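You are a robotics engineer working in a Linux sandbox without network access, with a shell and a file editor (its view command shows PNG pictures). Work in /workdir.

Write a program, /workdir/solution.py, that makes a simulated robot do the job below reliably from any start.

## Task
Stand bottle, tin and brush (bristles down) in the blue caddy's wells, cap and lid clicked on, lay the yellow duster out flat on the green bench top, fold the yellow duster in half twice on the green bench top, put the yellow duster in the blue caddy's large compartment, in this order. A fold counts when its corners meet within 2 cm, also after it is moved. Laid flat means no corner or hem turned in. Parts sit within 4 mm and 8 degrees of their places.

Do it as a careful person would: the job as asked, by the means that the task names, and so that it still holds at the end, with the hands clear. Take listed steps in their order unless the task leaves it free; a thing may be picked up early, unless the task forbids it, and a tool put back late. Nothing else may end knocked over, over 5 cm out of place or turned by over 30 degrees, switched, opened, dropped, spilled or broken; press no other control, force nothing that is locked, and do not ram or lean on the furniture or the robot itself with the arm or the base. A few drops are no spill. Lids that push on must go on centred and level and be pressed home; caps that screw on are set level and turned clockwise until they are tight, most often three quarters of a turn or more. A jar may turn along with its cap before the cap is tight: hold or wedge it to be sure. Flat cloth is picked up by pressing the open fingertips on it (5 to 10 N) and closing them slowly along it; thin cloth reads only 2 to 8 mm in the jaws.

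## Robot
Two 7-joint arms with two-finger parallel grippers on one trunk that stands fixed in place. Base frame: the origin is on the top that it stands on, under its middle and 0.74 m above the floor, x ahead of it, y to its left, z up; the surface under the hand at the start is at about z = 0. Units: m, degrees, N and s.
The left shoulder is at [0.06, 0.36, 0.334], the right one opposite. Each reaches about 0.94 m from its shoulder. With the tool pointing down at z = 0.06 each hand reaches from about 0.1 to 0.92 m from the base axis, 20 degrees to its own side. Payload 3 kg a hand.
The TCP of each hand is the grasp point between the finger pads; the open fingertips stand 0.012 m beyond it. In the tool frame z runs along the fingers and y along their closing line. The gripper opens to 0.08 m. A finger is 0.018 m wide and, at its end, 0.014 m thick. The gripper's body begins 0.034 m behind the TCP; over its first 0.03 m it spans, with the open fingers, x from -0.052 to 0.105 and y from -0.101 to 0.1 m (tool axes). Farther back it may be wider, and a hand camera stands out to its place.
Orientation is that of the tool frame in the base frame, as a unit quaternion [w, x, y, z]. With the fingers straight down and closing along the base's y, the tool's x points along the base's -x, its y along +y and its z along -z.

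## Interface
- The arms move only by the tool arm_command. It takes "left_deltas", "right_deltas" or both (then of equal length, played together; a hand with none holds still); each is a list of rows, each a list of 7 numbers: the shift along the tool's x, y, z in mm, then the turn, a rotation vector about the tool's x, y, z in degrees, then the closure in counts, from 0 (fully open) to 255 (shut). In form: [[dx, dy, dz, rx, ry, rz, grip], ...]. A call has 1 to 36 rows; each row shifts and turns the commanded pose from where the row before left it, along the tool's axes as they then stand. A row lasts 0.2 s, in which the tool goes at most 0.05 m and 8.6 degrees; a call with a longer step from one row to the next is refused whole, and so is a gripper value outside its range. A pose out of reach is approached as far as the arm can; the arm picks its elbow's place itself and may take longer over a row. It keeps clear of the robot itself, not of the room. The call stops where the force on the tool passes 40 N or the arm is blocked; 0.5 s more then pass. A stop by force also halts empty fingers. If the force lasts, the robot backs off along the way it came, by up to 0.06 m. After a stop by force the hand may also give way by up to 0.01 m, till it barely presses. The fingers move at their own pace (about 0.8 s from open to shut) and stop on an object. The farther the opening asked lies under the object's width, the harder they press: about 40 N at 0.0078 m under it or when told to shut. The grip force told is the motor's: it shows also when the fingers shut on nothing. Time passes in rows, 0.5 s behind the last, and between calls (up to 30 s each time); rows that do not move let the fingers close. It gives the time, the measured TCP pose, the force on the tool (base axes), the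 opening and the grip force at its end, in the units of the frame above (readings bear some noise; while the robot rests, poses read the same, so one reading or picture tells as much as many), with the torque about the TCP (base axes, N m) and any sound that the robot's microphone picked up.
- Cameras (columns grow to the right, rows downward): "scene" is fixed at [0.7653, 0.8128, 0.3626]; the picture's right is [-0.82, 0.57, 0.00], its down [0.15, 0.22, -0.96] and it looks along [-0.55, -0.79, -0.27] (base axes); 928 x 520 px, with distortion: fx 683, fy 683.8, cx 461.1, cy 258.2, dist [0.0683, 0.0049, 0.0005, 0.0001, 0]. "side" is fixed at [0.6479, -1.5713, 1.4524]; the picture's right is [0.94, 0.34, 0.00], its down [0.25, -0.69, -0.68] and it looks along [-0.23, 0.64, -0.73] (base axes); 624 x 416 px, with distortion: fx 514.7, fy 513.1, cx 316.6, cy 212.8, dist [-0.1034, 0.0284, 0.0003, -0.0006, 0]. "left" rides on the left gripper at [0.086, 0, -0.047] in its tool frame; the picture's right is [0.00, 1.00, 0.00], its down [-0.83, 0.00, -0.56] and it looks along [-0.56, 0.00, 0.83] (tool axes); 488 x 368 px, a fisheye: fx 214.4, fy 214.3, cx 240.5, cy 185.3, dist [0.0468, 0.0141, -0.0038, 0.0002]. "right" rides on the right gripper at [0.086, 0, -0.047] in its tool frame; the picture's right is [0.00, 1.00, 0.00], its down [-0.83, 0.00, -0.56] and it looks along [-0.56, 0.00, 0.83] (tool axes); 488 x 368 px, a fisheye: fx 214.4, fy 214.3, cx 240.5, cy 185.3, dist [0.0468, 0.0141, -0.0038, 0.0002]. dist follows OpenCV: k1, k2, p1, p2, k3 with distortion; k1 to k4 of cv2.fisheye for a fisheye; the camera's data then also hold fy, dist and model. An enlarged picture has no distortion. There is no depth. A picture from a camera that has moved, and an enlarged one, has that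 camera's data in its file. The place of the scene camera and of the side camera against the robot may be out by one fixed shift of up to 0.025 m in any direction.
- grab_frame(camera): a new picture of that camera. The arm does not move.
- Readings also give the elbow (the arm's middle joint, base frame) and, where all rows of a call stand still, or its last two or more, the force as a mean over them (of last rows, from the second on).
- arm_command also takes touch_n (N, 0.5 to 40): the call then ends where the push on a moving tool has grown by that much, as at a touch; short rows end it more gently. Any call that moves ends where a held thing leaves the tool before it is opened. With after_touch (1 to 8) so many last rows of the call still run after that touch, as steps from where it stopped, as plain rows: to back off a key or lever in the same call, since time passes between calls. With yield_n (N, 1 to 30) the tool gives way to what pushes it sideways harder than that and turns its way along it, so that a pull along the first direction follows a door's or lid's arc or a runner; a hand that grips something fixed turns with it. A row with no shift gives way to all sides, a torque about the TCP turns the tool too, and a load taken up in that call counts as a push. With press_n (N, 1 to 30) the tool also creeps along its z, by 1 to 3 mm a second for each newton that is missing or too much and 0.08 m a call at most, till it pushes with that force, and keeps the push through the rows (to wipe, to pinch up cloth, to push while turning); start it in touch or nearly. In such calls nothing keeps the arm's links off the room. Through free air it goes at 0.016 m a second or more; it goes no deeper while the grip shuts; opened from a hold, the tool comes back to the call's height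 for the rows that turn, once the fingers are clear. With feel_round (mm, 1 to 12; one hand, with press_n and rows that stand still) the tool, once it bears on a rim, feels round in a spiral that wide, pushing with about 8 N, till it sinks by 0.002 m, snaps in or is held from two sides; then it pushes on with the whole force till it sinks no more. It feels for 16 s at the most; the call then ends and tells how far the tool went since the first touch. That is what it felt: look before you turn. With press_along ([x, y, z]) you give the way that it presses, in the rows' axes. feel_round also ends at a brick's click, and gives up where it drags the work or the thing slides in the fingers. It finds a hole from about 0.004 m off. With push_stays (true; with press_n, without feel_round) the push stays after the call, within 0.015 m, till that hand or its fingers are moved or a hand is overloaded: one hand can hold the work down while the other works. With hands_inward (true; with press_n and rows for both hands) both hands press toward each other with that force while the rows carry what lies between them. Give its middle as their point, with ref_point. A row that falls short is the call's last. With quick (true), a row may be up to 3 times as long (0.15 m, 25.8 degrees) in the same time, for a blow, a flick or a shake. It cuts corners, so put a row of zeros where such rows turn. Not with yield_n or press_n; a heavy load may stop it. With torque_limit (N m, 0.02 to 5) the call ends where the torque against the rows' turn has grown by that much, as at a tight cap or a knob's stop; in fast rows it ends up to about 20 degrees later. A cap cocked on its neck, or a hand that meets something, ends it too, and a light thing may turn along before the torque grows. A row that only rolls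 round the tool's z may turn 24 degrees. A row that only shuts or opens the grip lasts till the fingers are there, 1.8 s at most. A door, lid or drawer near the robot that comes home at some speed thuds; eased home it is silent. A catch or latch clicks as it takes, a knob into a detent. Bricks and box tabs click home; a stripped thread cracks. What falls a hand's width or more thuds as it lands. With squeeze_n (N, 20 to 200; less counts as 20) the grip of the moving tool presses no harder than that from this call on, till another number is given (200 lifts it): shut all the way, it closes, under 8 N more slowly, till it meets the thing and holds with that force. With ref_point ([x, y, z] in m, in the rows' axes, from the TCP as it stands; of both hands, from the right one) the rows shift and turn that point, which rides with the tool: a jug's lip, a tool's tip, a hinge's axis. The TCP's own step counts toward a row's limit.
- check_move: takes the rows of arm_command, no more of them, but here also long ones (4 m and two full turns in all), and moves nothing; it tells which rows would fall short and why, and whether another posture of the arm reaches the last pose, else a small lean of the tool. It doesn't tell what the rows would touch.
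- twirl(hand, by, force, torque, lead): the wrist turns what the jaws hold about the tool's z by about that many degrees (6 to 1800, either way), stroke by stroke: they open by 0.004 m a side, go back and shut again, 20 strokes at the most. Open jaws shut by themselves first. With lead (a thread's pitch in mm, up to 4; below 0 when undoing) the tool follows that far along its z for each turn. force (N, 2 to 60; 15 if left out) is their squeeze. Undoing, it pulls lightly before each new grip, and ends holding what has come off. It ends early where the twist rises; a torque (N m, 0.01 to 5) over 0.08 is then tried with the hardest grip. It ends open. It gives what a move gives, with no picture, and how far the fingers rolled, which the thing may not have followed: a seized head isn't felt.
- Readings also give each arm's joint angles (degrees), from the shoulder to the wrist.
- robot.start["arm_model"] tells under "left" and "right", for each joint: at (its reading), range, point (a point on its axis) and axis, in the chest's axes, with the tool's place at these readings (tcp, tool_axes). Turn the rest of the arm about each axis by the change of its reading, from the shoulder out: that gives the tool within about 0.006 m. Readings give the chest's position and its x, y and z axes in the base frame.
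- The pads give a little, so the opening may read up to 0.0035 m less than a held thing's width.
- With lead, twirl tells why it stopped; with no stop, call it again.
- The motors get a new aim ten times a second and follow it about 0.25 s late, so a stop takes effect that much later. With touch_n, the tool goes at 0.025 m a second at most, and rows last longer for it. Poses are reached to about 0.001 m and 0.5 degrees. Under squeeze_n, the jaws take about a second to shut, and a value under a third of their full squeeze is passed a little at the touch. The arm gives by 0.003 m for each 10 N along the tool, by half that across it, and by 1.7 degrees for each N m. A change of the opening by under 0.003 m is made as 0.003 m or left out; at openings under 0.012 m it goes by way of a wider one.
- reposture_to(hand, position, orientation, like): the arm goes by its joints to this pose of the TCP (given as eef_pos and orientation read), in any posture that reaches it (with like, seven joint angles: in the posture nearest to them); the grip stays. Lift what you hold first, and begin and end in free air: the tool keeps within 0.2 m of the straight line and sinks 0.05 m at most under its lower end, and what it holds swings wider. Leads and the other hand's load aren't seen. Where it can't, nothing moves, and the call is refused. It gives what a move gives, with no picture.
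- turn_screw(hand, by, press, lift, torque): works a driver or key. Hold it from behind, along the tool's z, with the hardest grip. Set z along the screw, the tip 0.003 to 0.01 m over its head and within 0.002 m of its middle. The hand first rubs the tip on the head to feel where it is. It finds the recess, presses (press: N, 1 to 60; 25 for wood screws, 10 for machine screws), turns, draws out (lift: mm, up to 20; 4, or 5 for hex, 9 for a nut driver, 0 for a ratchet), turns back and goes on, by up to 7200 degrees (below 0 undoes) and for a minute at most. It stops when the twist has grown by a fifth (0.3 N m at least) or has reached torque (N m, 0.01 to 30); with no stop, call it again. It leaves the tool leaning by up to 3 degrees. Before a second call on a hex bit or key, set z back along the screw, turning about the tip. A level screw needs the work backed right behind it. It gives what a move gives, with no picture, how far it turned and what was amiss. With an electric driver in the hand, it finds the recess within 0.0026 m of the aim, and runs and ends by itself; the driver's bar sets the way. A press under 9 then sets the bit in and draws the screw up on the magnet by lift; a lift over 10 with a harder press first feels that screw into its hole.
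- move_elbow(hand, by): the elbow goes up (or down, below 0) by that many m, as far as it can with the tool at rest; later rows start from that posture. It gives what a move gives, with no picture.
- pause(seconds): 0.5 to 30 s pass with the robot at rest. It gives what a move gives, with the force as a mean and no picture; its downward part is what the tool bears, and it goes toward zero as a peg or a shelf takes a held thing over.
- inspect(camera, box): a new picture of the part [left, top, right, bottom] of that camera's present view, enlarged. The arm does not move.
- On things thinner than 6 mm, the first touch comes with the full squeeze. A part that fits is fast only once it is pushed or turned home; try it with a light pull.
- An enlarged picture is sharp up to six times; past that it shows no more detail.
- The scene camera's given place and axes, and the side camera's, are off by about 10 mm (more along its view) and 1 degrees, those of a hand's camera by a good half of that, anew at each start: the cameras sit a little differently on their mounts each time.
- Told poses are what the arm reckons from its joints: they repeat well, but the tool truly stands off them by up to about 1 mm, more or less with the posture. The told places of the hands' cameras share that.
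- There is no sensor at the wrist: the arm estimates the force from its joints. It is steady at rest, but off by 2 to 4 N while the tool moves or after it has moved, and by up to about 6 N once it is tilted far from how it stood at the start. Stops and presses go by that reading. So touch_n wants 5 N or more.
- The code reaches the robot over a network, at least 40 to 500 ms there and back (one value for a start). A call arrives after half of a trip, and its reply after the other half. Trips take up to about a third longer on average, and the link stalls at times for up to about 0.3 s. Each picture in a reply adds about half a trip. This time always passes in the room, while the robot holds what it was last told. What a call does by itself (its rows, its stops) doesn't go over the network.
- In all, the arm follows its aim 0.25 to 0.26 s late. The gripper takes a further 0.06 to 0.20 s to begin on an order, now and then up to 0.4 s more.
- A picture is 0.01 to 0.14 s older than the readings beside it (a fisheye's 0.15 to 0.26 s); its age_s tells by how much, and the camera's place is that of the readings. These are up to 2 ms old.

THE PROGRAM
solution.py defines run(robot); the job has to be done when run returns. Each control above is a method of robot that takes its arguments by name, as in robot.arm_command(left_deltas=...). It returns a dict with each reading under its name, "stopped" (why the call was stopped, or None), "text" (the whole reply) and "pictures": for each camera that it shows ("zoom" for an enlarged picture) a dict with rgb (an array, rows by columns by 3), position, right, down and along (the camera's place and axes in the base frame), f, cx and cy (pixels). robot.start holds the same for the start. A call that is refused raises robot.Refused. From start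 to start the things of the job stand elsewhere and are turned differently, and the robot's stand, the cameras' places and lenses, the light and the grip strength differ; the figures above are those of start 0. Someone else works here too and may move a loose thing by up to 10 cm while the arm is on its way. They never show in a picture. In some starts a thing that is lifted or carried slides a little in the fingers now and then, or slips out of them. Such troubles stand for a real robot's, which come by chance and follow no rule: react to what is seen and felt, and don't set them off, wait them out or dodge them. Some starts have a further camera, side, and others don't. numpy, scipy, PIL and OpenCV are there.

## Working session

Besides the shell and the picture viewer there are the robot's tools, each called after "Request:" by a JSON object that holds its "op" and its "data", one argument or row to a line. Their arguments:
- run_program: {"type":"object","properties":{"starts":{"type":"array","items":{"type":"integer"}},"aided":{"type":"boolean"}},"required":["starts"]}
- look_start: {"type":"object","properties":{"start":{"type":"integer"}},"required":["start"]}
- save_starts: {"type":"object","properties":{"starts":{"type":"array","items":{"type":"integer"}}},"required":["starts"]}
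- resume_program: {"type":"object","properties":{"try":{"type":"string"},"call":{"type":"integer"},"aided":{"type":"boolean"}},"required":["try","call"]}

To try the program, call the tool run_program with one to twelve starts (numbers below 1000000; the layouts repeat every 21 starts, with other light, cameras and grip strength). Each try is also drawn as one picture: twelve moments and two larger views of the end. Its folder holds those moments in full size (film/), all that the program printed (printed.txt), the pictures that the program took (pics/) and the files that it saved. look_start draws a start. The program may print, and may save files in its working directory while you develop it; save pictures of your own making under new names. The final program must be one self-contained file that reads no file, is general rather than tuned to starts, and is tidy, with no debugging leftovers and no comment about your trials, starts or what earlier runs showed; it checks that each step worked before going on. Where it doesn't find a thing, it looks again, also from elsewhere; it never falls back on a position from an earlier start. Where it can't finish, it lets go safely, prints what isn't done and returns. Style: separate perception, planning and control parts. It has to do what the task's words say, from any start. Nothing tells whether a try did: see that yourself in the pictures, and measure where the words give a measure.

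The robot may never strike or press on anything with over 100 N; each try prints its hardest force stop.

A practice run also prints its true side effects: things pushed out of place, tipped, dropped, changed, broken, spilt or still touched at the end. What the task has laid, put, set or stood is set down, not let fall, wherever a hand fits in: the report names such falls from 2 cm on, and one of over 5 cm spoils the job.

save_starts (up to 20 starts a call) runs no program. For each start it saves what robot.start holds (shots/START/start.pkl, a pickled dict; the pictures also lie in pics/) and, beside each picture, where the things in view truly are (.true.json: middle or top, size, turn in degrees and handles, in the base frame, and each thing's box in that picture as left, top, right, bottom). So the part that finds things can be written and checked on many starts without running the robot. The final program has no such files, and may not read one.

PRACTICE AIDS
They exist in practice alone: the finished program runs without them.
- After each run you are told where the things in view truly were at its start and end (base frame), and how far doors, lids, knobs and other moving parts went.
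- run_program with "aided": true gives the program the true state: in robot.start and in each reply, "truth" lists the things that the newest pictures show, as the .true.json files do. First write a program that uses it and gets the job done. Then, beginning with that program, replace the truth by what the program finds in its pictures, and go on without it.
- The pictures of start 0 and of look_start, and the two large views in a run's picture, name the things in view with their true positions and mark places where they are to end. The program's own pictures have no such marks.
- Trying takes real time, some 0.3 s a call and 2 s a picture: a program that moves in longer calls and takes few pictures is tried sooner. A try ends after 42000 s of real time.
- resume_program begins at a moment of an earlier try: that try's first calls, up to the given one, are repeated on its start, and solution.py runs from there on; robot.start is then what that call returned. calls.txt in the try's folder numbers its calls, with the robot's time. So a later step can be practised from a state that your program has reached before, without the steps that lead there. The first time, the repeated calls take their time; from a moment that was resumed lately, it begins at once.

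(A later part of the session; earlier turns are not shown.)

```bash
cd /workdir; sed -n '/#74 t104/,$p' runs/100_start55/log.txt | cut -c1-170 | grep -v "inspect\|grab_fr\|= see_parts" | head -50; sed -n 112,309p src/e_job.py
```

```text
  #74 t104.1 w390 r [0.3888 0.2637 0.3456] [100.   19.9  -0.1] F [-2.  1. -1.] gap 0.0797 gf 0 q [-69  -1 105 114  -6  85 -17]
   = track_caddy [] (0.6205, 0.2407, 0.0000, 0.2701, 0.0000, 0.0000)
  #82 t111.5 w417 r [0.7119 0.3991 0.239 ] [97.1 20.   0.1] F [-1. -0. -0.] gap 0.0797 gf 0 q [-155  -71  133   24   30  106  -46]
     * right hand out of reach, approached as far as the  : row 6 (row 6: the arm is stretched; short by 0.066 m and 1.0 degrees)
  REFUSED reposture_to it found no way there; nothing moved
  #83 t113.9 w424 r [0.7116 0.3991 0.2384] [97.1 20.   0.1] F [ 1. -0. -0.] gap 0.0797 gf 0 q [-154  -70  132   26   30  105  -47]
     * right hand out of reach, approached as far as the  : row 1 (row 1: the arm is stretched; short by 0.066 m and 1.0 degrees)
  REFUSED reposture_to it found no way there; nothing moved
  #84 t115.7 w429 r [0.7117 0.3994 0.2375] [96.8 19.9  0.2] F [-0. -1.  1.] gap 0.0797 gf 0 q [-154  -69  137   29   25  103  -46]
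     * right hand out of reach, approached as far as the  : row 1 (row 1: the arm is stretched; short by 0.05 m and 1.0 degrees)
  REFUSED reposture_to it found no way there; nothing moved
  #85 t117.5 w433 r [0.7136 0.3988 0.2358] [96.8 19.9  0.2] F [-0.  0.  0.] gap 0.0797 gf 0 q [-155  -68  142   29   21  103  -46]
     * right hand out of reach, approached as far as the  : row 1 (row 1: the arm is stretched; short by 0.058 m and 1.0 degrees)
  REFUSED reposture_to it found no way there; nothing moved
  #86 t119.4 w439 r [0.7154 0.3986 0.2347] [96.8 19.9  0.2] F [ 1. -0.  1.] gap 0.0797 gf 0 q [-157  -67  149   29   14  102  -44]
     * right hand out of reach, approached as far as the  : row 1 (row 1: the arm is stretched; short by 0.063 m and 2.0 degrees)
  REFUSED reposture_to it found no way there; nothing moved
  #87 t121.3 w444 r [0.7153 0.3984 0.2336] [96.8 20.   0.1] F [0. 0. 2.] gap 0.0797 gf 0 q [-157  -67  149   28   14  102  -44]
     * right hand out of reach, approached as far as the  : row 1 (row 1: the arm is stretched; short by 0.074 m and 2.0 degrees)
  REFUSED reposture_to it found no way there; nothing moved
  #88 t123.4 w450 r [0.7183 0.3989 0.2242] [96.1 19.6  0.2] F [-1. -1.  1.] gap 0.0797 gf 0 q [-158  -68  150   28   15  102  -44]
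     * right hand out of reach, approached as far as the  : row 1 (row 1: joint 3 at its end (1 is at the shoulder); short by 0.053 m and 4.0 degrees)
  REFUSED reposture_to it found no way there; nothing moved
  #89 t125.7 w457 r [0.8185 0.3285 0.1763] [91.8 19.9  0.1] F [ 0. -1. -0.] gap 0.0797 gf 0 q [-164  -75  134   27   29   98  -50]
  #91 t130.3 w469 r [0.0654 0.2334 0.2864] [150.1  20.2  -0. ] F [-0.  0.  1.] gap 0.0797 gf 0 q [-27 -38  92 116  24  80 -53]
   = track_caddy [] None
  #96 t135.8 w488 r [0.6529 0.1544 0.3446] [59.8 20.3 -0.2] F [ 0. -1.  1.] gap 0.0797 gf 0 q [-104  -28   96  106   19   90  -31]
   = track_caddy [] (0.6196, 0.2409, 0.0000, -0.0975, 0.0000, 0.0000)
  #108 t146.8 w529 r [ 0.5602 -0.0783  0.3464] [20.1 20.1 -0.1] F [ 2. -0.  0.] gap 0.0797 gf 0 q [-75 -50  46 144  26  96 -24]
   = track_caddy [] None
   = track_caddy [] (0.6180, 0.2419, 0.0000, 0.6169, 0.0000, 0.0000)

    def study(self, name, picture):
        """Looks from four sides at each patch of a part's colour that the other parts don't account for."""
        known = [item for item in self.scene.parts.items() if item[0] != name]
        for _, spot in islice(patches(picture, PARTS[name].colour, known), 3):
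            toward = (picture.origin - spot)[:2]
            middle = np.maximum(spot[:2] + toward * 0.06 / max(length(toward), 0.2), (0.15, 0.05))
            yaw = self.scene.easy_yaw(np.append(middle, 0))
            views = [self.eye.zoom(spot, 0.08) for angle in (0, 90, 180, 270)
                     if self.travel(self.eye.over(*middle + 0.08 * heading(angle), 0.25, yaw))]
            place = agreed_place(views, name, self.scene.caddy) or fit_askew(views, name, spot, known)
            if place:
                self.scene.parts[name] = place
                return True
        return False

    def sight_end(self, name):
        """Looks at the upper end of a cap or a lid that leans or lies, to tell whether it is the open one."""
        place = self.scene.parts[name]
        middle = middle_of_part(name, place)
        u, v, _ = middle + 0.12 * np.copysign(1, place.up[2]) * place.up
        if self.travel(self.eye.over(u, v, 0.22, self.scene.easy_yaw(middle))):
            self.scene.parts[name] = right_way_round(self.eye.zoom(middle, 0.04), name, place)

    def search(self, name, others):
        """Looks for a part, first from where the hand is and then all over the bench."""
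        for picture in chain([self.eye.look()], self.lookouts()):
            self.update_caddy(picture)
            if name in self.survey([name, *others], picture) or self.study(name, picture):
                return
        raise Stuck(f'the {name} was not found')

    def clear_hands(self):
        """Sets down whatever the hands hold and lifts them clear."""
        for hand in HANDS:
            if self.arms.aim[hand].gap < 0.01 and self.arms.bear([hand]):
                self.arms.move({hand: self.arms.pose(hand).but(z=0.012)}, SLOW, touch_n=8)
            pose = self.arms.pose(hand).but(gap=min(0.08, self.arms.gap(hand) + PLAY))
            if pose.z < 0.15:
                self.arms.move({hand: [pose, pose.but(z=0.16)]})


class Packer:
    """Stands the parts in the caddy and clicks the cap and the lid on."""

    def __init__(self, station):
        self.station, self.arms, self.eye, self.scene = station, station.arms, station.eye, station.scene
        self.go = station.go
        self.loose = list(PARTS)

    def pack(self, name):
        misses = 0
        for _ in range(12):
            if name not in self.scene.parts:
                self.station.search(name, self.loose)
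            grasp = self.approach(name, misses)
            misses = 0 if grasp and self.pick(name, grasp) else misses + 1
            if misses:
                continue
            if not self.scene.parts[name].upright:
                self.put_by(name, grasp)
            elif self.seat(name, grasp) and self.is_seated(name):
                return self.loose.remove(name)
        raise Stuck(f'the {name} could not be put in its place')

    def hover(self, name, grasp):
        top = self.scene.parts[name].carry(PARTS[name].hull)[:, 2].max()
        return grasp.but(z=top + 0.045)

    def approach(self, name, misses):
        """Brings the hand over a part and sights it from there.  Returns the grasp, or None.
        A part that is askew is tried another way after each miss."""
        for attempt in range(3):
            self.station.stage(self.scene.parts[name].point, anew=attempt == 1)
            self.station.survey([other for other in self.loose if other != name or self.scene.parts[name].upright],
                                self.eye.look())
            if PARTS[name].host and abs(self.scene.parts[name].up[2]) < 0.9:
                self.station.sight_end(name)
            first = 0 if self.scene.parts[name].upright else 3 * (misses % 3)
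            grasp = next((grasp for grasp in islice(grasps(name, self.scene), first, first + 8 * (attempt + 1))
                          if self.arms.can_move({'right': [grasp.but(z=0.15), self.hover(name, grasp), grasp]})), None)
            if grasp is None:
                continue
            hover = self.hover(name, grasp)
            self.go([hover.but(z=max(hover.z + 0.02, 0.12)), hover], rest=1)
            if not self.scene.parts[name].upright:
                return grasp
            if self.station.watch(name, grasp.point - 0.01 * UP):
                place = self.scene.parts[name]
                aim = grasp_of(name, place, grasp.yaw, grasp.pitch)
                if place.upright and length(aim.point - grasp.point) < 0.02 and abs(aim.yaw - grasp.yaw) < 25:
                    return aim
                continue
            self.station.rise()
            if not self.station.study(name, self.eye.look()):
                break
        del self.scene.parts[name]
        self.station.rise()
        return None

    def holds(self, grasp):
        return -0.005 < self.arms.gap('right') - (grasp.gap - PLAY) < 0.003

    def pick(self, name, grasp):
        """Lowers the jaws round a part, by feel where it leans on something, and lifts it a little."""
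        above = grasp.shifted(*-0.025 * grasp.but(pitch=0).axes[:, 2])
        if self.scene.parts[name].upright:
            arrived = self.go([above.but(z=self.station.here.z), grasp], STEADY)
        else:
            self.go([above.but(z=self.station.here.z), above], STEADY)
            if not self.go(grasp, SLOW, touch_n=8):
                self.go(self.station.here.shifted(dz=0.002))
            arrived = self.station.here.z < grasp.z + 0.012
        shut = self.station.here.but(gap=0.0)
        return arrived and self.go([shut, shut.shifted(dz=0.012)], STEADY) and self.holds(grasp) or self.give_up(name)

    def give_up(self, name):
        """Leaves a part to be looked for and taken afresh."""
        self.station.clear_hands()
        self.scene.parts.pop(name, None)
        return False

    def carry(self, name, grasp, target, height):
        """Carries the held part until its foot is at a height over a target.  Returns the pose that sets it there."""
        hold = hold_of(grasp, self.scene.parts[name])
        options = settings(name, self.scene, grasp, target)[:3]
        for lift in (0.0, 0.04, 0.1):
            for setting in options:
                above = setting.shifted(dz=height - target.z)
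                route = carry_route(name, self.scene, hold, grasp.gap - PLAY, self.station.here, above)
                route = [pose.shifted(dz=lift) for pose in route[:-1]] + route[-1:]
                if self.arms.can_move({'right': route + [setting]}):
                    return setting if self.go(route, STEADY, rest=1) and self.holds(grasp) else None
        return None

    def seat(self, name, grasp):
        """Carries the held part to its seat, feels it in and lets go."""
        part, before = PARTS[name], seat_of(name, self.scene.caddy)
        setting = self.carry(name, grasp, before, part.mouth + 0.024)
        if setting is None:
            return self.put_by(name, grasp)
        self.station.update_caddy(self.eye.look())
        seat = seat_of(name, self.scene.caddy)
        aim = setting.shifted(*seat.point - before.point).but(yaw=setting.yaw + seat.yaw - before.yaw)
        above = aim.but(z=self.station.here.z)
        self.arms.sounds = ''
        self.go([above, aim.shifted(dz=part.mouth - part.seat + 0.012)], STEADY)
        touched = not self.go(aim.shifted(dz=-0.006), SLOW, touch_n=8)
        if not self.holds(grasp):
            return self.give_up(name)
        if touched and not self.clicked() and self.station.here.z > aim.z + (0.003 if part.host else 0.008):
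            self.arms.press('right', 20 if part.host else 9, 5, feel_round=4)
        if touched and part.host and not self.clicked():
            self.arms.press('right', 20, 6)
        if not self.clicked() and (self.station.here.z > aim.z + (0.005 if part.host else 0.012) or part.host and not touched):
            self.go(above, rest=1)
            return self.put_by(name, grasp)
        self.scene.parts[name] = seat
        opened = self.station.here.but(gap=grasp.gap - 0.004)
        self.go([opened, opened.but(z=0.16)], rest=1)
        return not part.host or self.press_home(name, seat, aim)

    def clicked(self):
        return 'snap' in self.arms.sounds

    def press_home(self, name, seat, setting):
        """Presses with the shut fingertips on a cap or a lid that has not clicked yet.  Returns whether it has."""
        thumb = thumb_on(name, seat, setting)
        if not self.clicked():
            self.go([thumb.but(z=0.16), thumb.shifted(dz=0.006)], STEADY)
            self.arms.press('right', 30, 9)
            if not self.clicked():
                self.go(self.station.here.shifted(dz=-0.016), SLOW, rest=2)
            self.go(thumb.but(z=0.16), rest=1)
        return self.clicked()

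    def put_by(self, name, grasp):
        """Sets the held part on the bare bench, to be taken afresh."""
        for target in resting_places(name, self.scene, grasp, self.station.here.point):
            setting = self.holds(grasp) and self.carry(name, grasp, target, 0.012)
            if setting:
                self.go(setting.shifted(dz=-0.003), SLOW, touch_n=6)
                self.go(self.station.here.but(gap=grasp.gap - 0.004))
                break
        return self.give_up(name)

    def is_seated(self, name):
        """Looks whether a part stands where it belongs.  A click tells more than the picture does."""
        self.station.update_caddy(self.eye.look())
        seat = seat_of(name, self.scene.caddy)
        del self.scene.parts[name]
        if not (self.station.see([name], seat.point + 0.03 * UP) or self.station.survey([name], self.eye.look())):
            self.station.search(name, ())
        place = self.scene.parts[name]
        return abs(place.up[2]) > 0.99 and length(
            middle_of_part(name, place) - middle_of_part(name, seat)) < (0.02 if PARTS[name].host else 0.004)
```

```bash
cd /workdir; sed -n 215,416p src/b_see.py
```

```text
# ---- the parts

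Sighting = namedtuple('Sighting', 'place misfit')
DIRECTIONS = heading(np.arange(0, 360, 5))


def patch_misfit(picture, outline, name):
    """Returns the function that gives, for any place of a part, how far each point of a blob's outline
    lies outside the part's coloured patch, and by how much the patch is wider than the blob."""
    rays = picture.rays(outline[::len(outline) // 60 + 1])
    sight = unit(rays.mean(axis=0))
    side = unit(np.cross(sight, picture.axes[:, 0]))
    frame = np.column_stack([side, np.cross(sight, side), sight])

    def spread(vectors):
        local = vectors @ frame
        return (local[:, :2] / local[:, 2:]) @ DIRECTIONS

    seen = spread(rays) + 1 / picture.focal[0]

    def misfit(place):
        patch = place.carry(PARTS[name].patch) - picture.origin
        extents, distance = spread(patch), length(patch.mean(axis=0))
        outside = (seen - extents.max(axis=0)).max(axis=1)
        wider = np.ptp(extents, axis=0) - np.ptp(seen, axis=0)
        if name == 'bottle':
            for end, outward in zip(np.split(np.arange(len(patch)), 2), (-1, 1)):
                if outward * patch[end[0]] @ place.up < 0:
                    outside = np.maximum(outside, -(seen - extents[end].max(axis=0)).max(axis=1))
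            facing = ((PARTS[name].patch * [1, 1, 0]) @ place.axes.T * patch).sum(axis=1) < 0
            wider = np.ptp(extents[facing if facing.any() else slice(None)], axis=0) - np.ptp(seen, axis=0)
            wider -= np.clip(wider, 0, 0.004 / distance)
        return outside * distance, wider * distance

    return misfit


def fit_part(picture, outline, name, posture):
    """Fits a part, resting as `posture` says, to a blob: its place on the bench and its turn."""
    middle = posture.carry(PARTS[name].patch).mean(axis=0)
    if name == 'bottle':
        axis = posture.up
        middle -= 0.012 * unit(np.cross(axis, np.cross(picture.rays(outline).mean(axis=0), axis)))
    spot = picture.spot(outline, middle[2]).mean(axis=0)
    place = posture._replace(u=posture.u + spot[0] - middle[0], v=posture.v + spot[1] - middle[1])
    free = ('u', 'v') if name != 'brush' and posture.upright else ('u', 'v', 'yaw')
    misfit = patch_misfit(picture, outline, name)
    values = [getattr(place, key) for key in free]
    for tolerance in (0.004, 0.0005):
        values = solve(lambda fit: misfit(place._replace(**dict(zip(free, fit))))[0], values, tolerance)
    place = place._replace(**dict(zip(free, values)))
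    outside, wider = misfit(place)
    return Sighting(place, np.abs(outside).mean() + np.abs(wider).mean() / 4)


def floor_under(picture, name, place, caddy):
    """The height of what a part rests on: the caddy's floor, the bare bench, or else the board."""
    if in_caddy(place.point, caddy):
        return CADDY_FLOOR
    hull = place.carry(PARTS[name].hull)
    foot = hull[hull[:, 2] < hull[:, 2].min() + 0.012]
    around = (foot + 0.006 * unit((foot - foot.mean(axis=0)) * [1, 1, 0])) * [1, 1, 0]
    outline = cv2.convexHull(picture.project(hull).astype(np.float32))
    pixels = [pixel for pixel in picture.project(around) if cv2.pointPolygonTest(outline, tuple(pixel), False) < 0]
    green = picture.mask('green', picture.sample(np.array([pixels]))).mean() if pixels else 1.0
    return 0.0 if green > 0.4 or in_caddy(place.point, caddy, 0.1) else BOARD_TOP


def flipped(name, place):
    """The other way for a part to have its coloured patch in the same place."""
    return Place(*2 * place.carry(PARTS[name].patch).mean(axis=0) - place.point, place.yaw, place.tilt, place.roll + 180)


def evenness(picture, name, place):
    """The darkest over the brightest spots on the top of a cap or a lid.  It is low where that end is the open one."""
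    part = PARTS[name]
    face = np.array([ring(share * part.width / 2, part.height, 32) for share in (0.3, 0.6, 0.7, 0.8, 0.9)])
    light = picture.sample(picture.project(place.carry(face))).max(axis=2) + 1
    return np.percentile(light[1:-1], 10) / np.percentile(light, 90)


def right_way_round(picture, name, place):
    """Tells a part's top from its foot.  A cap or a lid is open at its foot.  Another part is above the
    bench and has its top up, or if it lies about level, it hides what is under its body."""
    part, ways = PARTS[name], (place, flipped(name, place))
    if part.host:
        facing, away = sorted(ways, key=lambda at: at.up @ (at.point - picture.origin))
        return facing if evenness(picture, name, facing) > {'cap': 0.5, 'lid': 0.7}[name] else away

    def doubt(at):
        body = at.carry(part.hull + 0.15 * (part.hull.mean(axis=0) - part.hull))
        colours = picture.sample(picture.project(body)[None])
        bared = (picture.mask('green', colours) | picture.mask('blue', colours)).mean()
        return body[:, 2].min() < -0.003, bared if abs(at.up[2]) < 0.35 else -at.up[2]

    return min(ways, key=doubt)


def explain_blob(picture, outline, name, caddy):
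    """The likeliest way for a part to show as this blob: standing, in or on its well, or lying."""
    part, turns = PARTS[name], (0, 60, 120)

    def rest(posture):
        place = fit_part(picture, outline, name, posture).place
        floor = floor_under(picture, name, place, caddy)
        return fit_part(picture, outline, name, place._replace(z=posture.z + floor))

    fits = [rest(Place(0, 0, 0, yaw)) for yaw in (turns if name == 'brush' else turns[:1])]
    if length(fits[0].place.point - seat_of(name, caddy).point) < 0.15:
        fits += [fit_part(picture, outline, name, Place(0, 0, z, caddy.yaw)) for z in (part.seat, part.mouth)]
    best = min(fits, key=lambda fit: fit.misfit)
    if name != 'lid' and best.misfit > 0.0003 + 0.5 * picture.pixel(best.place.point):
        on_side = dict(roll=90) if name == 'brush' else dict(tilt=90)
        lying = min((rest(Place(0, 0, part.width / 2, yaw, **on_side)) for yaw in turns), key=lambda fit: fit.misfit)
        if 1.5 * lying.misfit < best.misfit:
            best = lying
    return best if best.place.upright and not part.host else best._replace(place=right_way_round(picture, name, best.place))


def patches(picture, colour, known=()):
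    """The outlines and the rough places of the blobs of a colour that are about the size of a part,
    leaving out what the known (name, place) pairs account for."""
    mask = picture.mask(colour)
    for name, place in known:
        if PARTS[name].colour == colour:
            outline = cv2.convexHull(picture.project(place.carry(PARTS[name].patch)).astype(np.int32))
            cv2.fillConvexPoly(mask, outline, 0)
            cv2.polylines(mask, [outline], True, 0, 3 + int(0.003 / picture.pixel(place.point)))
    for outline in blobs(mask, 12):
        spot = picture.spot(outline, 0.03).mean(axis=0)
        size = 2 * cv2.minEnclosingCircle(outline.astype(np.float32))[1] * picture.pixel(spot)
        if on_bench(spot) and 0.012 < size < 0.13:
            yield outline, spot


def see_parts(picture, names, caddy):
    """The places of those of the named parts that a picture plainly shows."""
    seen = []
    for colour in {PARTS[name].colour for name in names}:
        rivals = [name for name in PARTS if PARTS[name].colour == colour]
        for outline, spot in patches(picture, colour):
            if picture.shows(outline).all() and np.ptp(outline, axis=0).max() * picture.pixel(spot) > 0.016:
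                fits = {name: explain_blob(picture, outline, name, caddy) for name in rivals}
                name = min(fits, key=lambda name: fits[name].misfit)
                place, misfit = fits[name]
                if name in names and misfit < 0.0012 + 0.6 * picture.pixel(spot) and is_plain(name, place, caddy):
                    seen.append((misfit, name, place))
    return {name: place for _, name, place in sorted(seen, reverse=True)}


def agreed_place(pictures, name, caddy):
    """The place at which at least three pictures plainly show a part, or None."""
    places = list(filter(None, (see_parts(picture, [name], caddy).get(name) for picture in pictures)))
    return next((place for place in places if sum(length(place.point - other.point) < 0.004 for other in places) >= 3), None)


def meeting_point(views):
    """Where the lines of sight to the blobs of (picture, outline) pairs come nearest, and how far each passes from it."""
    rays = [unit(picture.rays(outline).mean(axis=0)) for picture, outline in views]
    across = np.array([np.eye(3) - np.outer(ray, ray) for ray in rays])
    origins = np.array([picture.origin for picture, _ in views])
    point = np.linalg.lstsq(across.sum(axis=0), np.einsum('nij,nj->i', across, origins), rcond=1e-6)[0]
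    return point, length(np.einsum('nij,nj->ni', across, point - origins))


def fit_askew(pictures, name, near, known):
    """The place of a part that may lean any way and be partly hidden, from pictures taken on several sides, or None."""
    part = PARTS[name]
    views = [(picture, outline) for picture in pictures for outline in islice(
        (outline for outline, spot in patches(picture, part.colour, known) if length(spot - near) < 0.05), 1)]
    while len(views) > 1 and meeting_point(views)[1].max() > 0.012:
        del views[np.argmax(meeting_point(views)[1])]
    if len(views) < 2:
        return None
    misfits, middle = [patch_misfit(picture, outline, name) for picture, outline in views], meeting_point(views)[0]

    def fit_from(axes):
        def place_of(fit):
            turned = Rotation.from_rotvec(fit[3:]) * Rotation.from_matrix(axes)
            return Place(*middle + fit[:3] - turned.apply(part.patch.mean(axis=0)), *turned.as_euler('ZYX', degrees=True))

        def residuals(fit):
            place = place_of(fit)
            outside = np.concatenate([misfit(place)[0] for misfit in misfits])
            return np.r_[np.where(outside > 0, outside, outside / 2), 0.0005 * fit[3:]]

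        values = np.zeros(6)
        for tolerance in (0.004, 0.001, 0.0004):
            values = solve(residuals, values, tolerance)
        return Sighting(place_of(values), np.minimum(np.abs(residuals(values)), 0.002).mean())

    leans = (0, 0), (45, 0), (-45, 0), (0, 45), (0, -45), (0, 90), (80, 0)
    best = min((fit_from(turn('ZYX', yaw, *lean)) for yaw in (0, 60, 120) for lean in leans), key=lambda fit: fit.misfit)
    return right_way_round(views[0][0], name, best.place) if best.misfit < 0.001 else None


# ---- the duster

Tip = namedtuple('Tip', 'point legs angle')             # legs: the outline's directions away from it
Quad = namedtuple('Quad', 'corners sides dent')         # dent: how far the outline strays from the sides
```

```bash
cd /workdir; wc -l src/*.py; cat dev/build.sh; cat src/a_common.py src/g_run.py
```

```text
  175 src/a_common.py
  499 src/b_see.py
  496 src/c_plan.py
  159 src/d_control.py
  309 src/e_job.py
  188 src/f_fold.py
   15 src/g_run.py
 1841 total
#!/bin/bash
# usage: build.sh [extra files]  -> solution.py
cd /workdir; cat src/*.py "$@" > solution.py; python3 -m py_compile solution.py && wc -l solution.py
"""Packs the panel-care kit into its caddy, then lays out, folds and stows the duster.

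Everything is reckoned in the bench frame: the base frame turned so that u runs along the
bench and v across it.  Lengths are in metres, angles in degrees.
"""
from collections import namedtuple
from itertools import chain, combinations, islice, product

import cv2
import numpy as np
from scipy.spatial import cKDTree
from scipy.spatial.transform import Rotation


# ======================================================================================
# Geometry and the shapes of things
# ======================================================================================

def turn(axes, *angles):
    """Rotation matrix of successive turns about the moving axes."""
    return Rotation.from_euler(axes, angles if len(angles) > 1 else angles[0], degrees=True).as_matrix()


def heading(angle):
    return np.array([np.cos(np.radians(angle)), np.sin(np.radians(angle))])


def bearing(vector):
    return float(np.degrees(np.arctan2(vector[1], vector[0])))


def wrap(angle, about=0.0, period=360.0):
    """The equivalent of an angle that is nearest to another."""
    return about + (angle - about + period / 2) % period - period / 2


def length(vector):
    return np.linalg.norm(vector, axis=-1)


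def unit(vector):
    return vector / np.maximum(length(vector)[..., None], 1e-12)


def angle_between(a, b):
    return float(np.degrees(np.arccos(np.clip(a @ b, -1, 1))))


def left_of(vector):
    """A level vector turned a quarter anticlockwise."""
    return vector @ [[0, 1], [-1, 0]]


def ring(radius, z, count=96):
    return np.column_stack([radius * heading(np.arange(count) * 360 / count).T, np.full(count, z)])


def corners(half_u, half_v, z):
    return np.array([[half_u, half_v, z], [-half_u, half_v, z], [-half_u, -half_v, z], [half_u, -half_v, z]])


def lathe(*profile):
    """Points of a round body, from (radius, height) pairs."""
    return np.vstack([ring(radius, z) for radius, z in profile])


UP = np.array([0.0, 0.0, 1.0])
TO_BENCH = turn('Z', 45)
BENCH = (-0.29, 0.89, -0.34, 0.44)          # u and v limits of the bench top
HANDS = ('left', 'right')
FINGERS_DOWN = np.diag([-1.0, 1.0, -1.0])


def on_bench(point, margin=0.0):
    return BENCH[0] + margin < point[0] < BENCH[1] - margin and BENCH[2] + margin < point[1] < BENCH[3] - margin


class Pose(namedtuple('Pose', 'u v z yaw pitch roll gap', defaults=(0.0, 0.0, 0.08))):
    """A hand's pose.  At yaw 0 its camera is on the -u side and its jaws close along v;
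    a positive pitch points the fingers toward the camera's side."""

    @property
    def point(self):
        return np.array(self[:3])

    @property
    def axes(self):
        return turn('Z', self.yaw) @ FINGERS_DOWN @ turn('XY', self.roll, self.pitch)

    def but(self, **changes):
        return self._replace(**changes)

    def shifted(self, du=0.0, dv=0.0, dz=0.0):
        return self.but(u=self.u + du, v=self.v + dv, z=self.z + dz)


class Place(namedtuple('Place', 'u v z yaw tilt roll', defaults=(0.0, 0.0, 0.0))):
    """Where a thing's own frame is: its foot's middle, and how it is turned."""

    @property
    def point(self):
        return np.array(self[:3])

    @property
    def axes(self):
        return turn('ZYX', self.yaw, self.tilt, self.roll)

    def carry(self, points):
        return self.point + np.asarray(points) @ self.axes.T

    @property
    def up(self):
        return self.axes[:, 2]

    @property
    def upright(self):
        return self.tilt == 0 and self.roll == 0


CADDY_HALF, CADDY_FLOOR, CADDY_RIM = (0.110, 0.145), 0.004, 0.023
COMPARTMENT = (0.0, 0.040)                  # middle of the large compartment, in the caddy
COMPARTMENT_HALF = (0.106, 0.101)
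BOARD_TOP = 0.008
DUSTER_SIDE = 0.296

# colour: the colour that a part is known by;  patch: points of the surface of that colour
# hull: points of the whole part;  width: across the jaws;  grip: height of the grasp point
# well: its place in the caddy;  seat: height of its foot there;  mouth: height where it enters
# host: the part that it clicks on to
Part = namedtuple('Part', 'colour patch hull width height grip well seat mouth host', defaults=(None,))

CAP_HULL = lathe((0.0125, 0.0), (0.0125, 0.0225))
LID_HULL = lathe((0.025, 0.0), (0.025, 0.0125))
BRUSH_BACK = np.vstack([corners(0.0335, 0.0095, 0.017), corners(0.035, 0.009, 0.019), corners(0.033, 0.011, 0.019),
                        corners(0.035, 0.009, 0.031), corners(0.033, 0.011, 0.031), corners(0.032, 0.008, 0.034)])
PARTS = {
    'bottle': Part('teal', lathe((0.0169, 0.0295), (0.0169, 0.0552)),
                   lathe((0.017, 0.0), (0.017, 0.063), (0.0095, 0.079), (0.005, 0.086)),
                   0.034, 0.086, 0.052, (0.074, -0.103), CADDY_FLOOR, 0.026),
    'tin': Part('cream', ring(0.0205, 0.0338), lathe((0.024, 0.0), (0.024, 0.034)),
                0.048, 0.034, 0.036, (0.012, -0.103), CADDY_FLOOR, 0.018),
    'brush': Part('wood', BRUSH_BACK, np.vstack([BRUSH_BACK, corners(0.032, 0.009, 0.0)]),
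                  0.022, 0.034, 0.034, (-0.062, -0.103), CADDY_FLOOR, 0.020),
    'cap': Part('teal', CAP_HULL, CAP_HULL, 0.026, 0.023, 0.0165, (0.074, -0.103), 0.0725, 0.090, 'bottle'),
    'lid': Part('red', LID_HULL, LID_HULL, 0.050, 0.013, 0.0160, (0.012, -0.103), 0.030, 0.038, 'tin'),
}


# The caddy's floor, its walls and partition, and the rims of its wells.
CADDY_PIECES = [corners(*CADDY_HALF, CADDY_FLOOR),
                *(corners(0.002, CADDY_HALF[1], CADDY_RIM) + (u, 0, 0) for u in (-0.108, 0.108)),
                *(corners(CADDY_HALF[0], 0.002, CADDY_RIM) + (0, v, 0) for v in (-0.143, -0.063, 0.143)),
                *(rim + (*PARTS[name].well, 0) for name, rim in (
                    ('bottle', ring(0.024, 0.026)), ('tin', ring(0.030, 0.018)), ('brush', corners(0.041, 0.017, 0.020))))]


def seat_of(name, caddy):
    """The place where a part is to end."""
    return Place(*caddy.carry([*PARTS[name].well, PARTS[name].seat]), caddy.yaw)


def middle_of_part(name, place):
    return place.carry([0, 0, PARTS[name].height / 2])


def in_caddy(point, caddy, margin=0.0):
    return (np.abs((point - caddy.point) @ caddy.axes)[:2] < np.add(CADDY_HALF, margin)).all()


def is_plain(name, place, caddy):
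    """Whether a part is in or on its well, or else so far from the caddy that it can't be leaning on it."""
    return (not in_caddy(place.point, caddy, 0.045)
            or place.upright and length((place.point - seat_of(name, caddy).point)[:2]) < 0.012)




def run(robot):
    station = Station(robot)
    undone = [f'put the {name} in its place' for name in PARTS] + ['lay out, fold and stow the duster']
    try:
        station.get_ready()
        packer = Packer(station)
        for name in PARTS:
            packer.pack(name)
            del undone[0]
        Folder(station).put_away()
    except (Stuck, robot.Refused) as reason:
        station.clear_hands()
        print(f'Stopped, since {reason}. Not done: {"; ".join(undone)}.')
```

```bash
cd /workdir; cat src/e_job.py
```

```text
# ======================================================================================
# The job
# ======================================================================================

class Stuck(Exception):
    """A step that can't be finished."""


class Station:
    """The robot at its bench: finds things and keeps track of them."""
    PARKED = Pose(-0.125, 0.75, 0.293, 0, 5), (45, -40, -70, 135, -45, 70, -45)
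    LOOKOUTS = ((0.40, 0.20, 0.42, 100), (0.12, 0.20, 0.36, 150), (0.62, 0.10, 0.42, 60), (0.50, -0.10, 0.42, 20))

    def __init__(self, robot):
        self.arms = Arms(robot)
        self.eye = Eye(robot, self.arms)
        self.scene = Scene({hand: self.arms.shoulder(hand) for hand in HANDS})

    @property
    def here(self):
        return self.arms.pose('right')

    def go(self, path, pace=BRISK, **options):
        return self.arms.move({'right': path}, pace, **options)

    def rise(self, z=0.16):
        return self.here.z > z - 0.01 or self.go(self.here.but(z=z), FAST)

    def travel(self, pose):
        """Takes the empty right hand to a pose in free air."""
        self.rise()
        path = [pose.but(z=max(pose.z, 0.16)), pose]
        return self.go(path, FAST, rest=1) or (self.arms.swing_out('right', path[0]) and self.go(pose, rest=1))

    def stage(self, point, anew=False):
        """Puts the hand short of a point, in an easy posture and with the point in the camera's view."""
        yaw = self.scene.easy_yaw(point)
        u, v = point[:2] - (0.12 if point[0] < 0.15 else 0.0) * heading(yaw)
        self.rise()
        if anew or length(self.here.point[:2] - (u, v)) > 0.2:
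            self.arms.swing_out('right', Pose(u, max(v, 0.2) if u < 0.15 else v, 0.17, yaw, -15), 35)

    def lookouts(self):
        for lookout in self.LOOKOUTS:
            if self.travel(self.eye.over(*lookout)):
                yield self.eye.look()

    def get_ready(self):
        """Clears the left arm away, finds the caddy and calibrates the hand's camera on it."""
        self.arms.swing('left', *self.PARKED)
        for overview in self.lookouts():
            self.eye.cast = overview.cast = bench_tint(overview)
            caddy = find_caddy(overview)
            if caddy is None:
                continue
            well, pictures = seat_of('tin', caddy).point + 0.016 * UP, [overview]
            for turn_by in (-90, 0, 90):
                self.travel(Pose(well[0], well[1], 0.16, self.scene.easy_yaw(well) + turn_by, -8))
                pictures += [self.eye.look(), self.eye.zoom(well, 0.11)]
            self.eye.mount, self.scene.caddy, misfit = calibrate(pictures, caddy)
            if misfit < 0.0005:
                self.note_heap(overview)
                return
        raise Stuck('the caddy was not found')

    def note_heap(self, picture):
        outline = duster_outline(picture, 0.01)
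        if outline is not None:
            middle = middle_of(outline)
            self.scene.duster = np.vstack([np.insert(middle + share * (outline - middle), 2, z, axis=1)
                                           for share, z in ((1.0, 0.03), (0.7, 0.07))])

    def update_caddy(self, picture):
        """Follows the caddy in a picture; False if it is no longer about where it was."""
        caddy = track_caddy(picture, self.scene.caddy)
        if caddy is None:
            rough = find_caddy(picture)
            caddy = track_caddy(picture, rough) if rough and abs(wrap(rough.yaw - self.scene.caddy.yaw)) < 45 else None
        if caddy is not None:
            for name, place in self.scene.parts.items():
                if in_caddy(place.point, self.scene.caddy):
                    point = caddy.carry((place.point - self.scene.caddy.point) @ self.scene.caddy.axes)
                    self.scene.parts[name] = Place(*point, place.yaw + caddy.yaw - self.scene.caddy.yaw, *place[4:])
            self.scene.caddy = caddy
        return caddy is not None

    def see(self, names, point, radius=0.07):
        """Notes the places of those of the named parts that show about a point, and returns them."""
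        seen = see_parts(self.eye.zoom(point, radius), names, self.scene.caddy)
        self.scene.parts.update(seen)
        return seen

    def watch(self, name, point):
        """Looks at a part till it keeps still; False if it doesn't show plainly."""
        for _ in range(4):
            before = self.scene.parts[name]
            if not self.see([name], point):
                return False
            if length(self.scene.parts[name].point - before.point) < 0.003:
                break
        return True

    def survey(self, names, picture):
        """Notes the places of the named parts, taking a close look at each patch of their colours in a picture."""
        seen = {}
        for colour in dict.fromkeys(PARTS[name].colour for name in names):
            for _, spot in patches(picture, colour):
                wanted = [name for name in names if name not in seen]
                if any(PARTS[name].colour == colour for name in wanted):
                    seen.update(self.see(wanted, spot))
        return seen

    def study(self, name, picture):
        """Looks from four sides at each patch of a part's colour that the other parts don't account for."""
        known = [item for item in self.scene.parts.items() if item[0] != name]
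        for _, spot in islice(patches(picture, PARTS[name].colour, known), 3):
            toward = (picture.origin - spot)[:2]
            middle = np.maximum(spot[:2] + toward * 0.06 / max(length(toward), 0.2), (0.15, 0.05))
            yaw = self.scene.easy_yaw(np.append(middle, 0))
            views = [self.eye.zoom(spot, 0.08) for angle in (0, 90, 180, 270)
                     if self.travel(self.eye.over(*middle + 0.08 * heading(angle), 0.25, yaw))]
            place = agreed_place(views, name, self.scene.caddy) or fit_askew(views, name, spot, known)
            if place:
                self.scene.parts[name] = place
                return True
        return False

    def sight_end(self, name):
        """Looks at the upper end of a cap or a lid that leans or lies, to tell whether it is the open one."""
        place = self.scene.parts[name]
        middle = middle_of_part(name, place)
        u, v, _ = middle + 0.12 * np.copysign(1, place.up[2]) * place.up
        if self.travel(self.eye.over(u, v, 0.22, self.scene.easy_yaw(middle))):
            self.scene.parts[name] = right_way_round(self.eye.zoom(middle, 0.04), name, place)

    def search(self, name, others):
        """Looks for a part, first from where the hand is and then all over the bench."""
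        for picture in chain([self.eye.look()], self.lookouts()):
            self.update_caddy(picture)
            if name in self.survey([name, *others], picture) or self.study(name, picture):
                return
        raise Stuck(f'the {name} was not found')

    def clear_hands(self):
        """Sets down whatever the hands hold and lifts them clear."""
        for hand in HANDS:
            if self.arms.aim[hand].gap < 0.01 and self.arms.bear([hand]):
                self.arms.move({hand: self.arms.pose(hand).but(z=0.012)}, SLOW, touch_n=8)
            pose = self.arms.pose(hand).but(gap=min(0.08, self.arms.gap(hand) + PLAY))
            if pose.z < 0.15:
                self.arms.move({hand: [pose, pose.but(z=0.16)]})


class Packer:
    """Stands the parts in the caddy and clicks the cap and the lid on."""

    def __init__(self, station):
        self.station, self.arms, self.eye, self.scene = station, station.arms, station.eye, station.scene
        self.go = station.go
        self.loose = list(PARTS)

    def pack(self, name):
        misses = 0
        for _ in range(12):
            if name not in self.scene.parts:
                self.station.search(name, self.loose)
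            grasp = self.approach(name, misses)
            misses = 0 if grasp and self.pick(name, grasp) else misses + 1
            if misses:
                continue
            if not self.scene.parts[name].upright:
                self.put_by(name, grasp)
            elif self.seat(name, grasp) and self.is_seated(name):
                return self.loose.remove(name)
        raise Stuck(f'the {name} could not be put in its place')

    def hover(self, name, grasp):
        top = self.scene.parts[name].carry(PARTS[name].hull)[:, 2].max()
        return grasp.but(z=top + 0.045)

    def approach(self, name, misses):
        """Brings the hand over a part and sights it from there.  Returns the grasp, or None.
        A part that is askew is tried another way after each miss."""
        for attempt in range(3):
            self.station.stage(self.scene.parts[name].point, anew=attempt == 1)
            self.station.survey([other for other in self.loose if other != name or self.scene.parts[name].upright],
                                self.eye.look())
            if PARTS[name].host and abs(self.scene.parts[name].up[2]) < 0.9:
                self.station.sight_end(name)
            first = 0 if self.scene.parts[name].upright else 3 * (misses % 3)
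            grasp = next((grasp for grasp in islice(grasps(name, self.scene), first, first + 8 * (attempt + 1))
                          if self.arms.can_move({'right': [grasp.but(z=0.15), self.hover(name, grasp), grasp]})), None)
            if grasp is None:
                continue
            hover = self.hover(name, grasp)
            self.go([hover.but(z=max(hover.z + 0.02, 0.12)), hover], rest=1)
            if not self.scene.parts[name].upright:
                return grasp
            if self.station.watch(name, grasp.point - 0.01 * UP):
                place = self.scene.parts[name]
                aim = grasp_of(name, place, grasp.yaw, grasp.pitch)
                if place.upright and length(aim.point - grasp.point) < 0.02 and abs(aim.yaw - grasp.yaw) < 25:
                    return aim
                continue
            self.station.rise()
            if not self.station.study(name, self.eye.look()):
                break
        del self.scene.parts[name]
        self.station.rise()
        return None

    def holds(self, grasp):
        return -0.005 < self.arms.gap('right') - (grasp.gap - PLAY) < 0.003

    def pick(self, name, grasp):
        """Lowers the jaws round a part, by feel where it leans on something, and lifts it a little."""
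        above = grasp.shifted(*-0.025 * grasp.but(pitch=0).axes[:, 2])
        if self.scene.parts[name].upright:
            arrived = self.go([above.but(z=self.station.here.z), grasp], STEADY)
        else:
            self.go([above.but(z=self.station.here.z), above], STEADY)
            if not self.go(grasp, SLOW, touch_n=8):
                self.go(self.station.here.shifted(dz=0.002))
            arrived = self.station.here.z < grasp.z + 0.012
        shut = self.station.here.but(gap=0.0)
        return arrived and self.go([shut, shut.shifted(dz=0.012)], STEADY) and self.holds(grasp) or self.give_up(name)

    def give_up(self, name):
        """Leaves a part to be looked for and taken afresh."""
        self.station.clear_hands()
        self.scene.parts.pop(name, None)
        return False

    def carry(self, name, grasp, target, height):
        """Carries the held part until its foot is at a height over a target.  Returns the pose that sets it there."""
        hold = hold_of(grasp, self.scene.parts[name])
        options = settings(name, self.scene, grasp, target)[:3]
        for lift in (0.0, 0.04, 0.1):
            for setting in options:
                above = setting.shifted(dz=height - target.z)
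                route = carry_route(name, self.scene, hold, grasp.gap - PLAY, self.station.here, above)
                route = [pose.shifted(dz=lift) for pose in route[:-1]] + route[-1:]
                if self.arms.can_move({'right': route + [setting]}):
                    return setting if self.go(route, STEADY, rest=1) and self.holds(grasp) else None
        return None

    def seat(self, name, grasp):
        """Carries the held part to its seat, feels it in and lets go."""
        part, before = PARTS[name], seat_of(name, self.scene.caddy)
        setting = self.carry(name, grasp, before, part.mouth + 0.024)
        if setting is None:
            return self.put_by(name, grasp)
        self.station.update_caddy(self.eye.look())
        seat = seat_of(name, self.scene.caddy)
        aim = setting.shifted(*seat.point - before.point).but(yaw=setting.yaw + seat.yaw - before.yaw)
        above = aim.but(z=self.station.here.z)
        self.arms.sounds = ''
        self.go([above, aim.shifted(dz=part.mouth - part.seat + 0.012)], STEADY)
        touched = not self.go(aim.shifted(dz=-0.006), SLOW, touch_n=8)
        if not self.holds(grasp):
            return self.give_up(name)
        if touched and not self.clicked() and self.station.here.z > aim.z + (0.003 if part.host else 0.008):
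            self.arms.press('right', 20 if part.host else 9, 5, feel_round=4)
        if touched and part.host and not self.clicked():
            self.arms.press('right', 20, 6)
        if not self.clicked() and (self.station.here.z > aim.z + (0.005 if part.host else 0.012) or part.host and not touched):
            self.go(above, rest=1)
            return self.put_by(name, grasp)
        self.scene.parts[name] = seat
        opened = self.station.here.but(gap=grasp.gap - 0.004)
        self.go([opened, opened.but(z=0.16)], rest=1)
        return not part.host or self.press_home(name, seat, aim)

    def clicked(self):
        return 'snap' in self.arms.sounds

    def press_home(self, name, seat, setting):
        """Presses with the shut fingertips on a cap or a lid that has not clicked yet.  Returns whether it has."""
        thumb = thumb_on(name, seat, setting)
        if not self.clicked():
            self.go([thumb.but(z=0.16), thumb.shifted(dz=0.006)], STEADY)
            self.arms.press('right', 30, 9)
            if not self.clicked():
                self.go(self.station.here.shifted(dz=-0.016), SLOW, rest=2)
            self.go(thumb.but(z=0.16), rest=1)
        return self.clicked()

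    def put_by(self, name, grasp):
        """Sets the held part on the bare bench, to be taken afresh."""
        for target in resting_places(name, self.scene, grasp, self.station.here.point):
            setting = self.holds(grasp) and self.carry(name, grasp, target, 0.012)
            if setting:
                self.go(setting.shifted(dz=-0.003), SLOW, touch_n=6)
                self.go(self.station.here.but(gap=grasp.gap - 0.004))
                break
        return self.give_up(name)

    def is_seated(self, name):
        """Looks whether a part stands where it belongs.  A click tells more than the picture does."""
        self.station.update_caddy(self.eye.look())
        seat = seat_of(name, self.scene.caddy)
        del self.scene.parts[name]
        if not (self.station.see([name], seat.point + 0.03 * UP) or self.station.survey([name], self.eye.look())):
            self.station.search(name, ())
        place = self.scene.parts[name]
        return abs(place.up[2]) > 0.99 and length(
            middle_of_part(name, place) - middle_of_part(name, seat)) < (0.02 if PARTS[name].host else 0.004)
```

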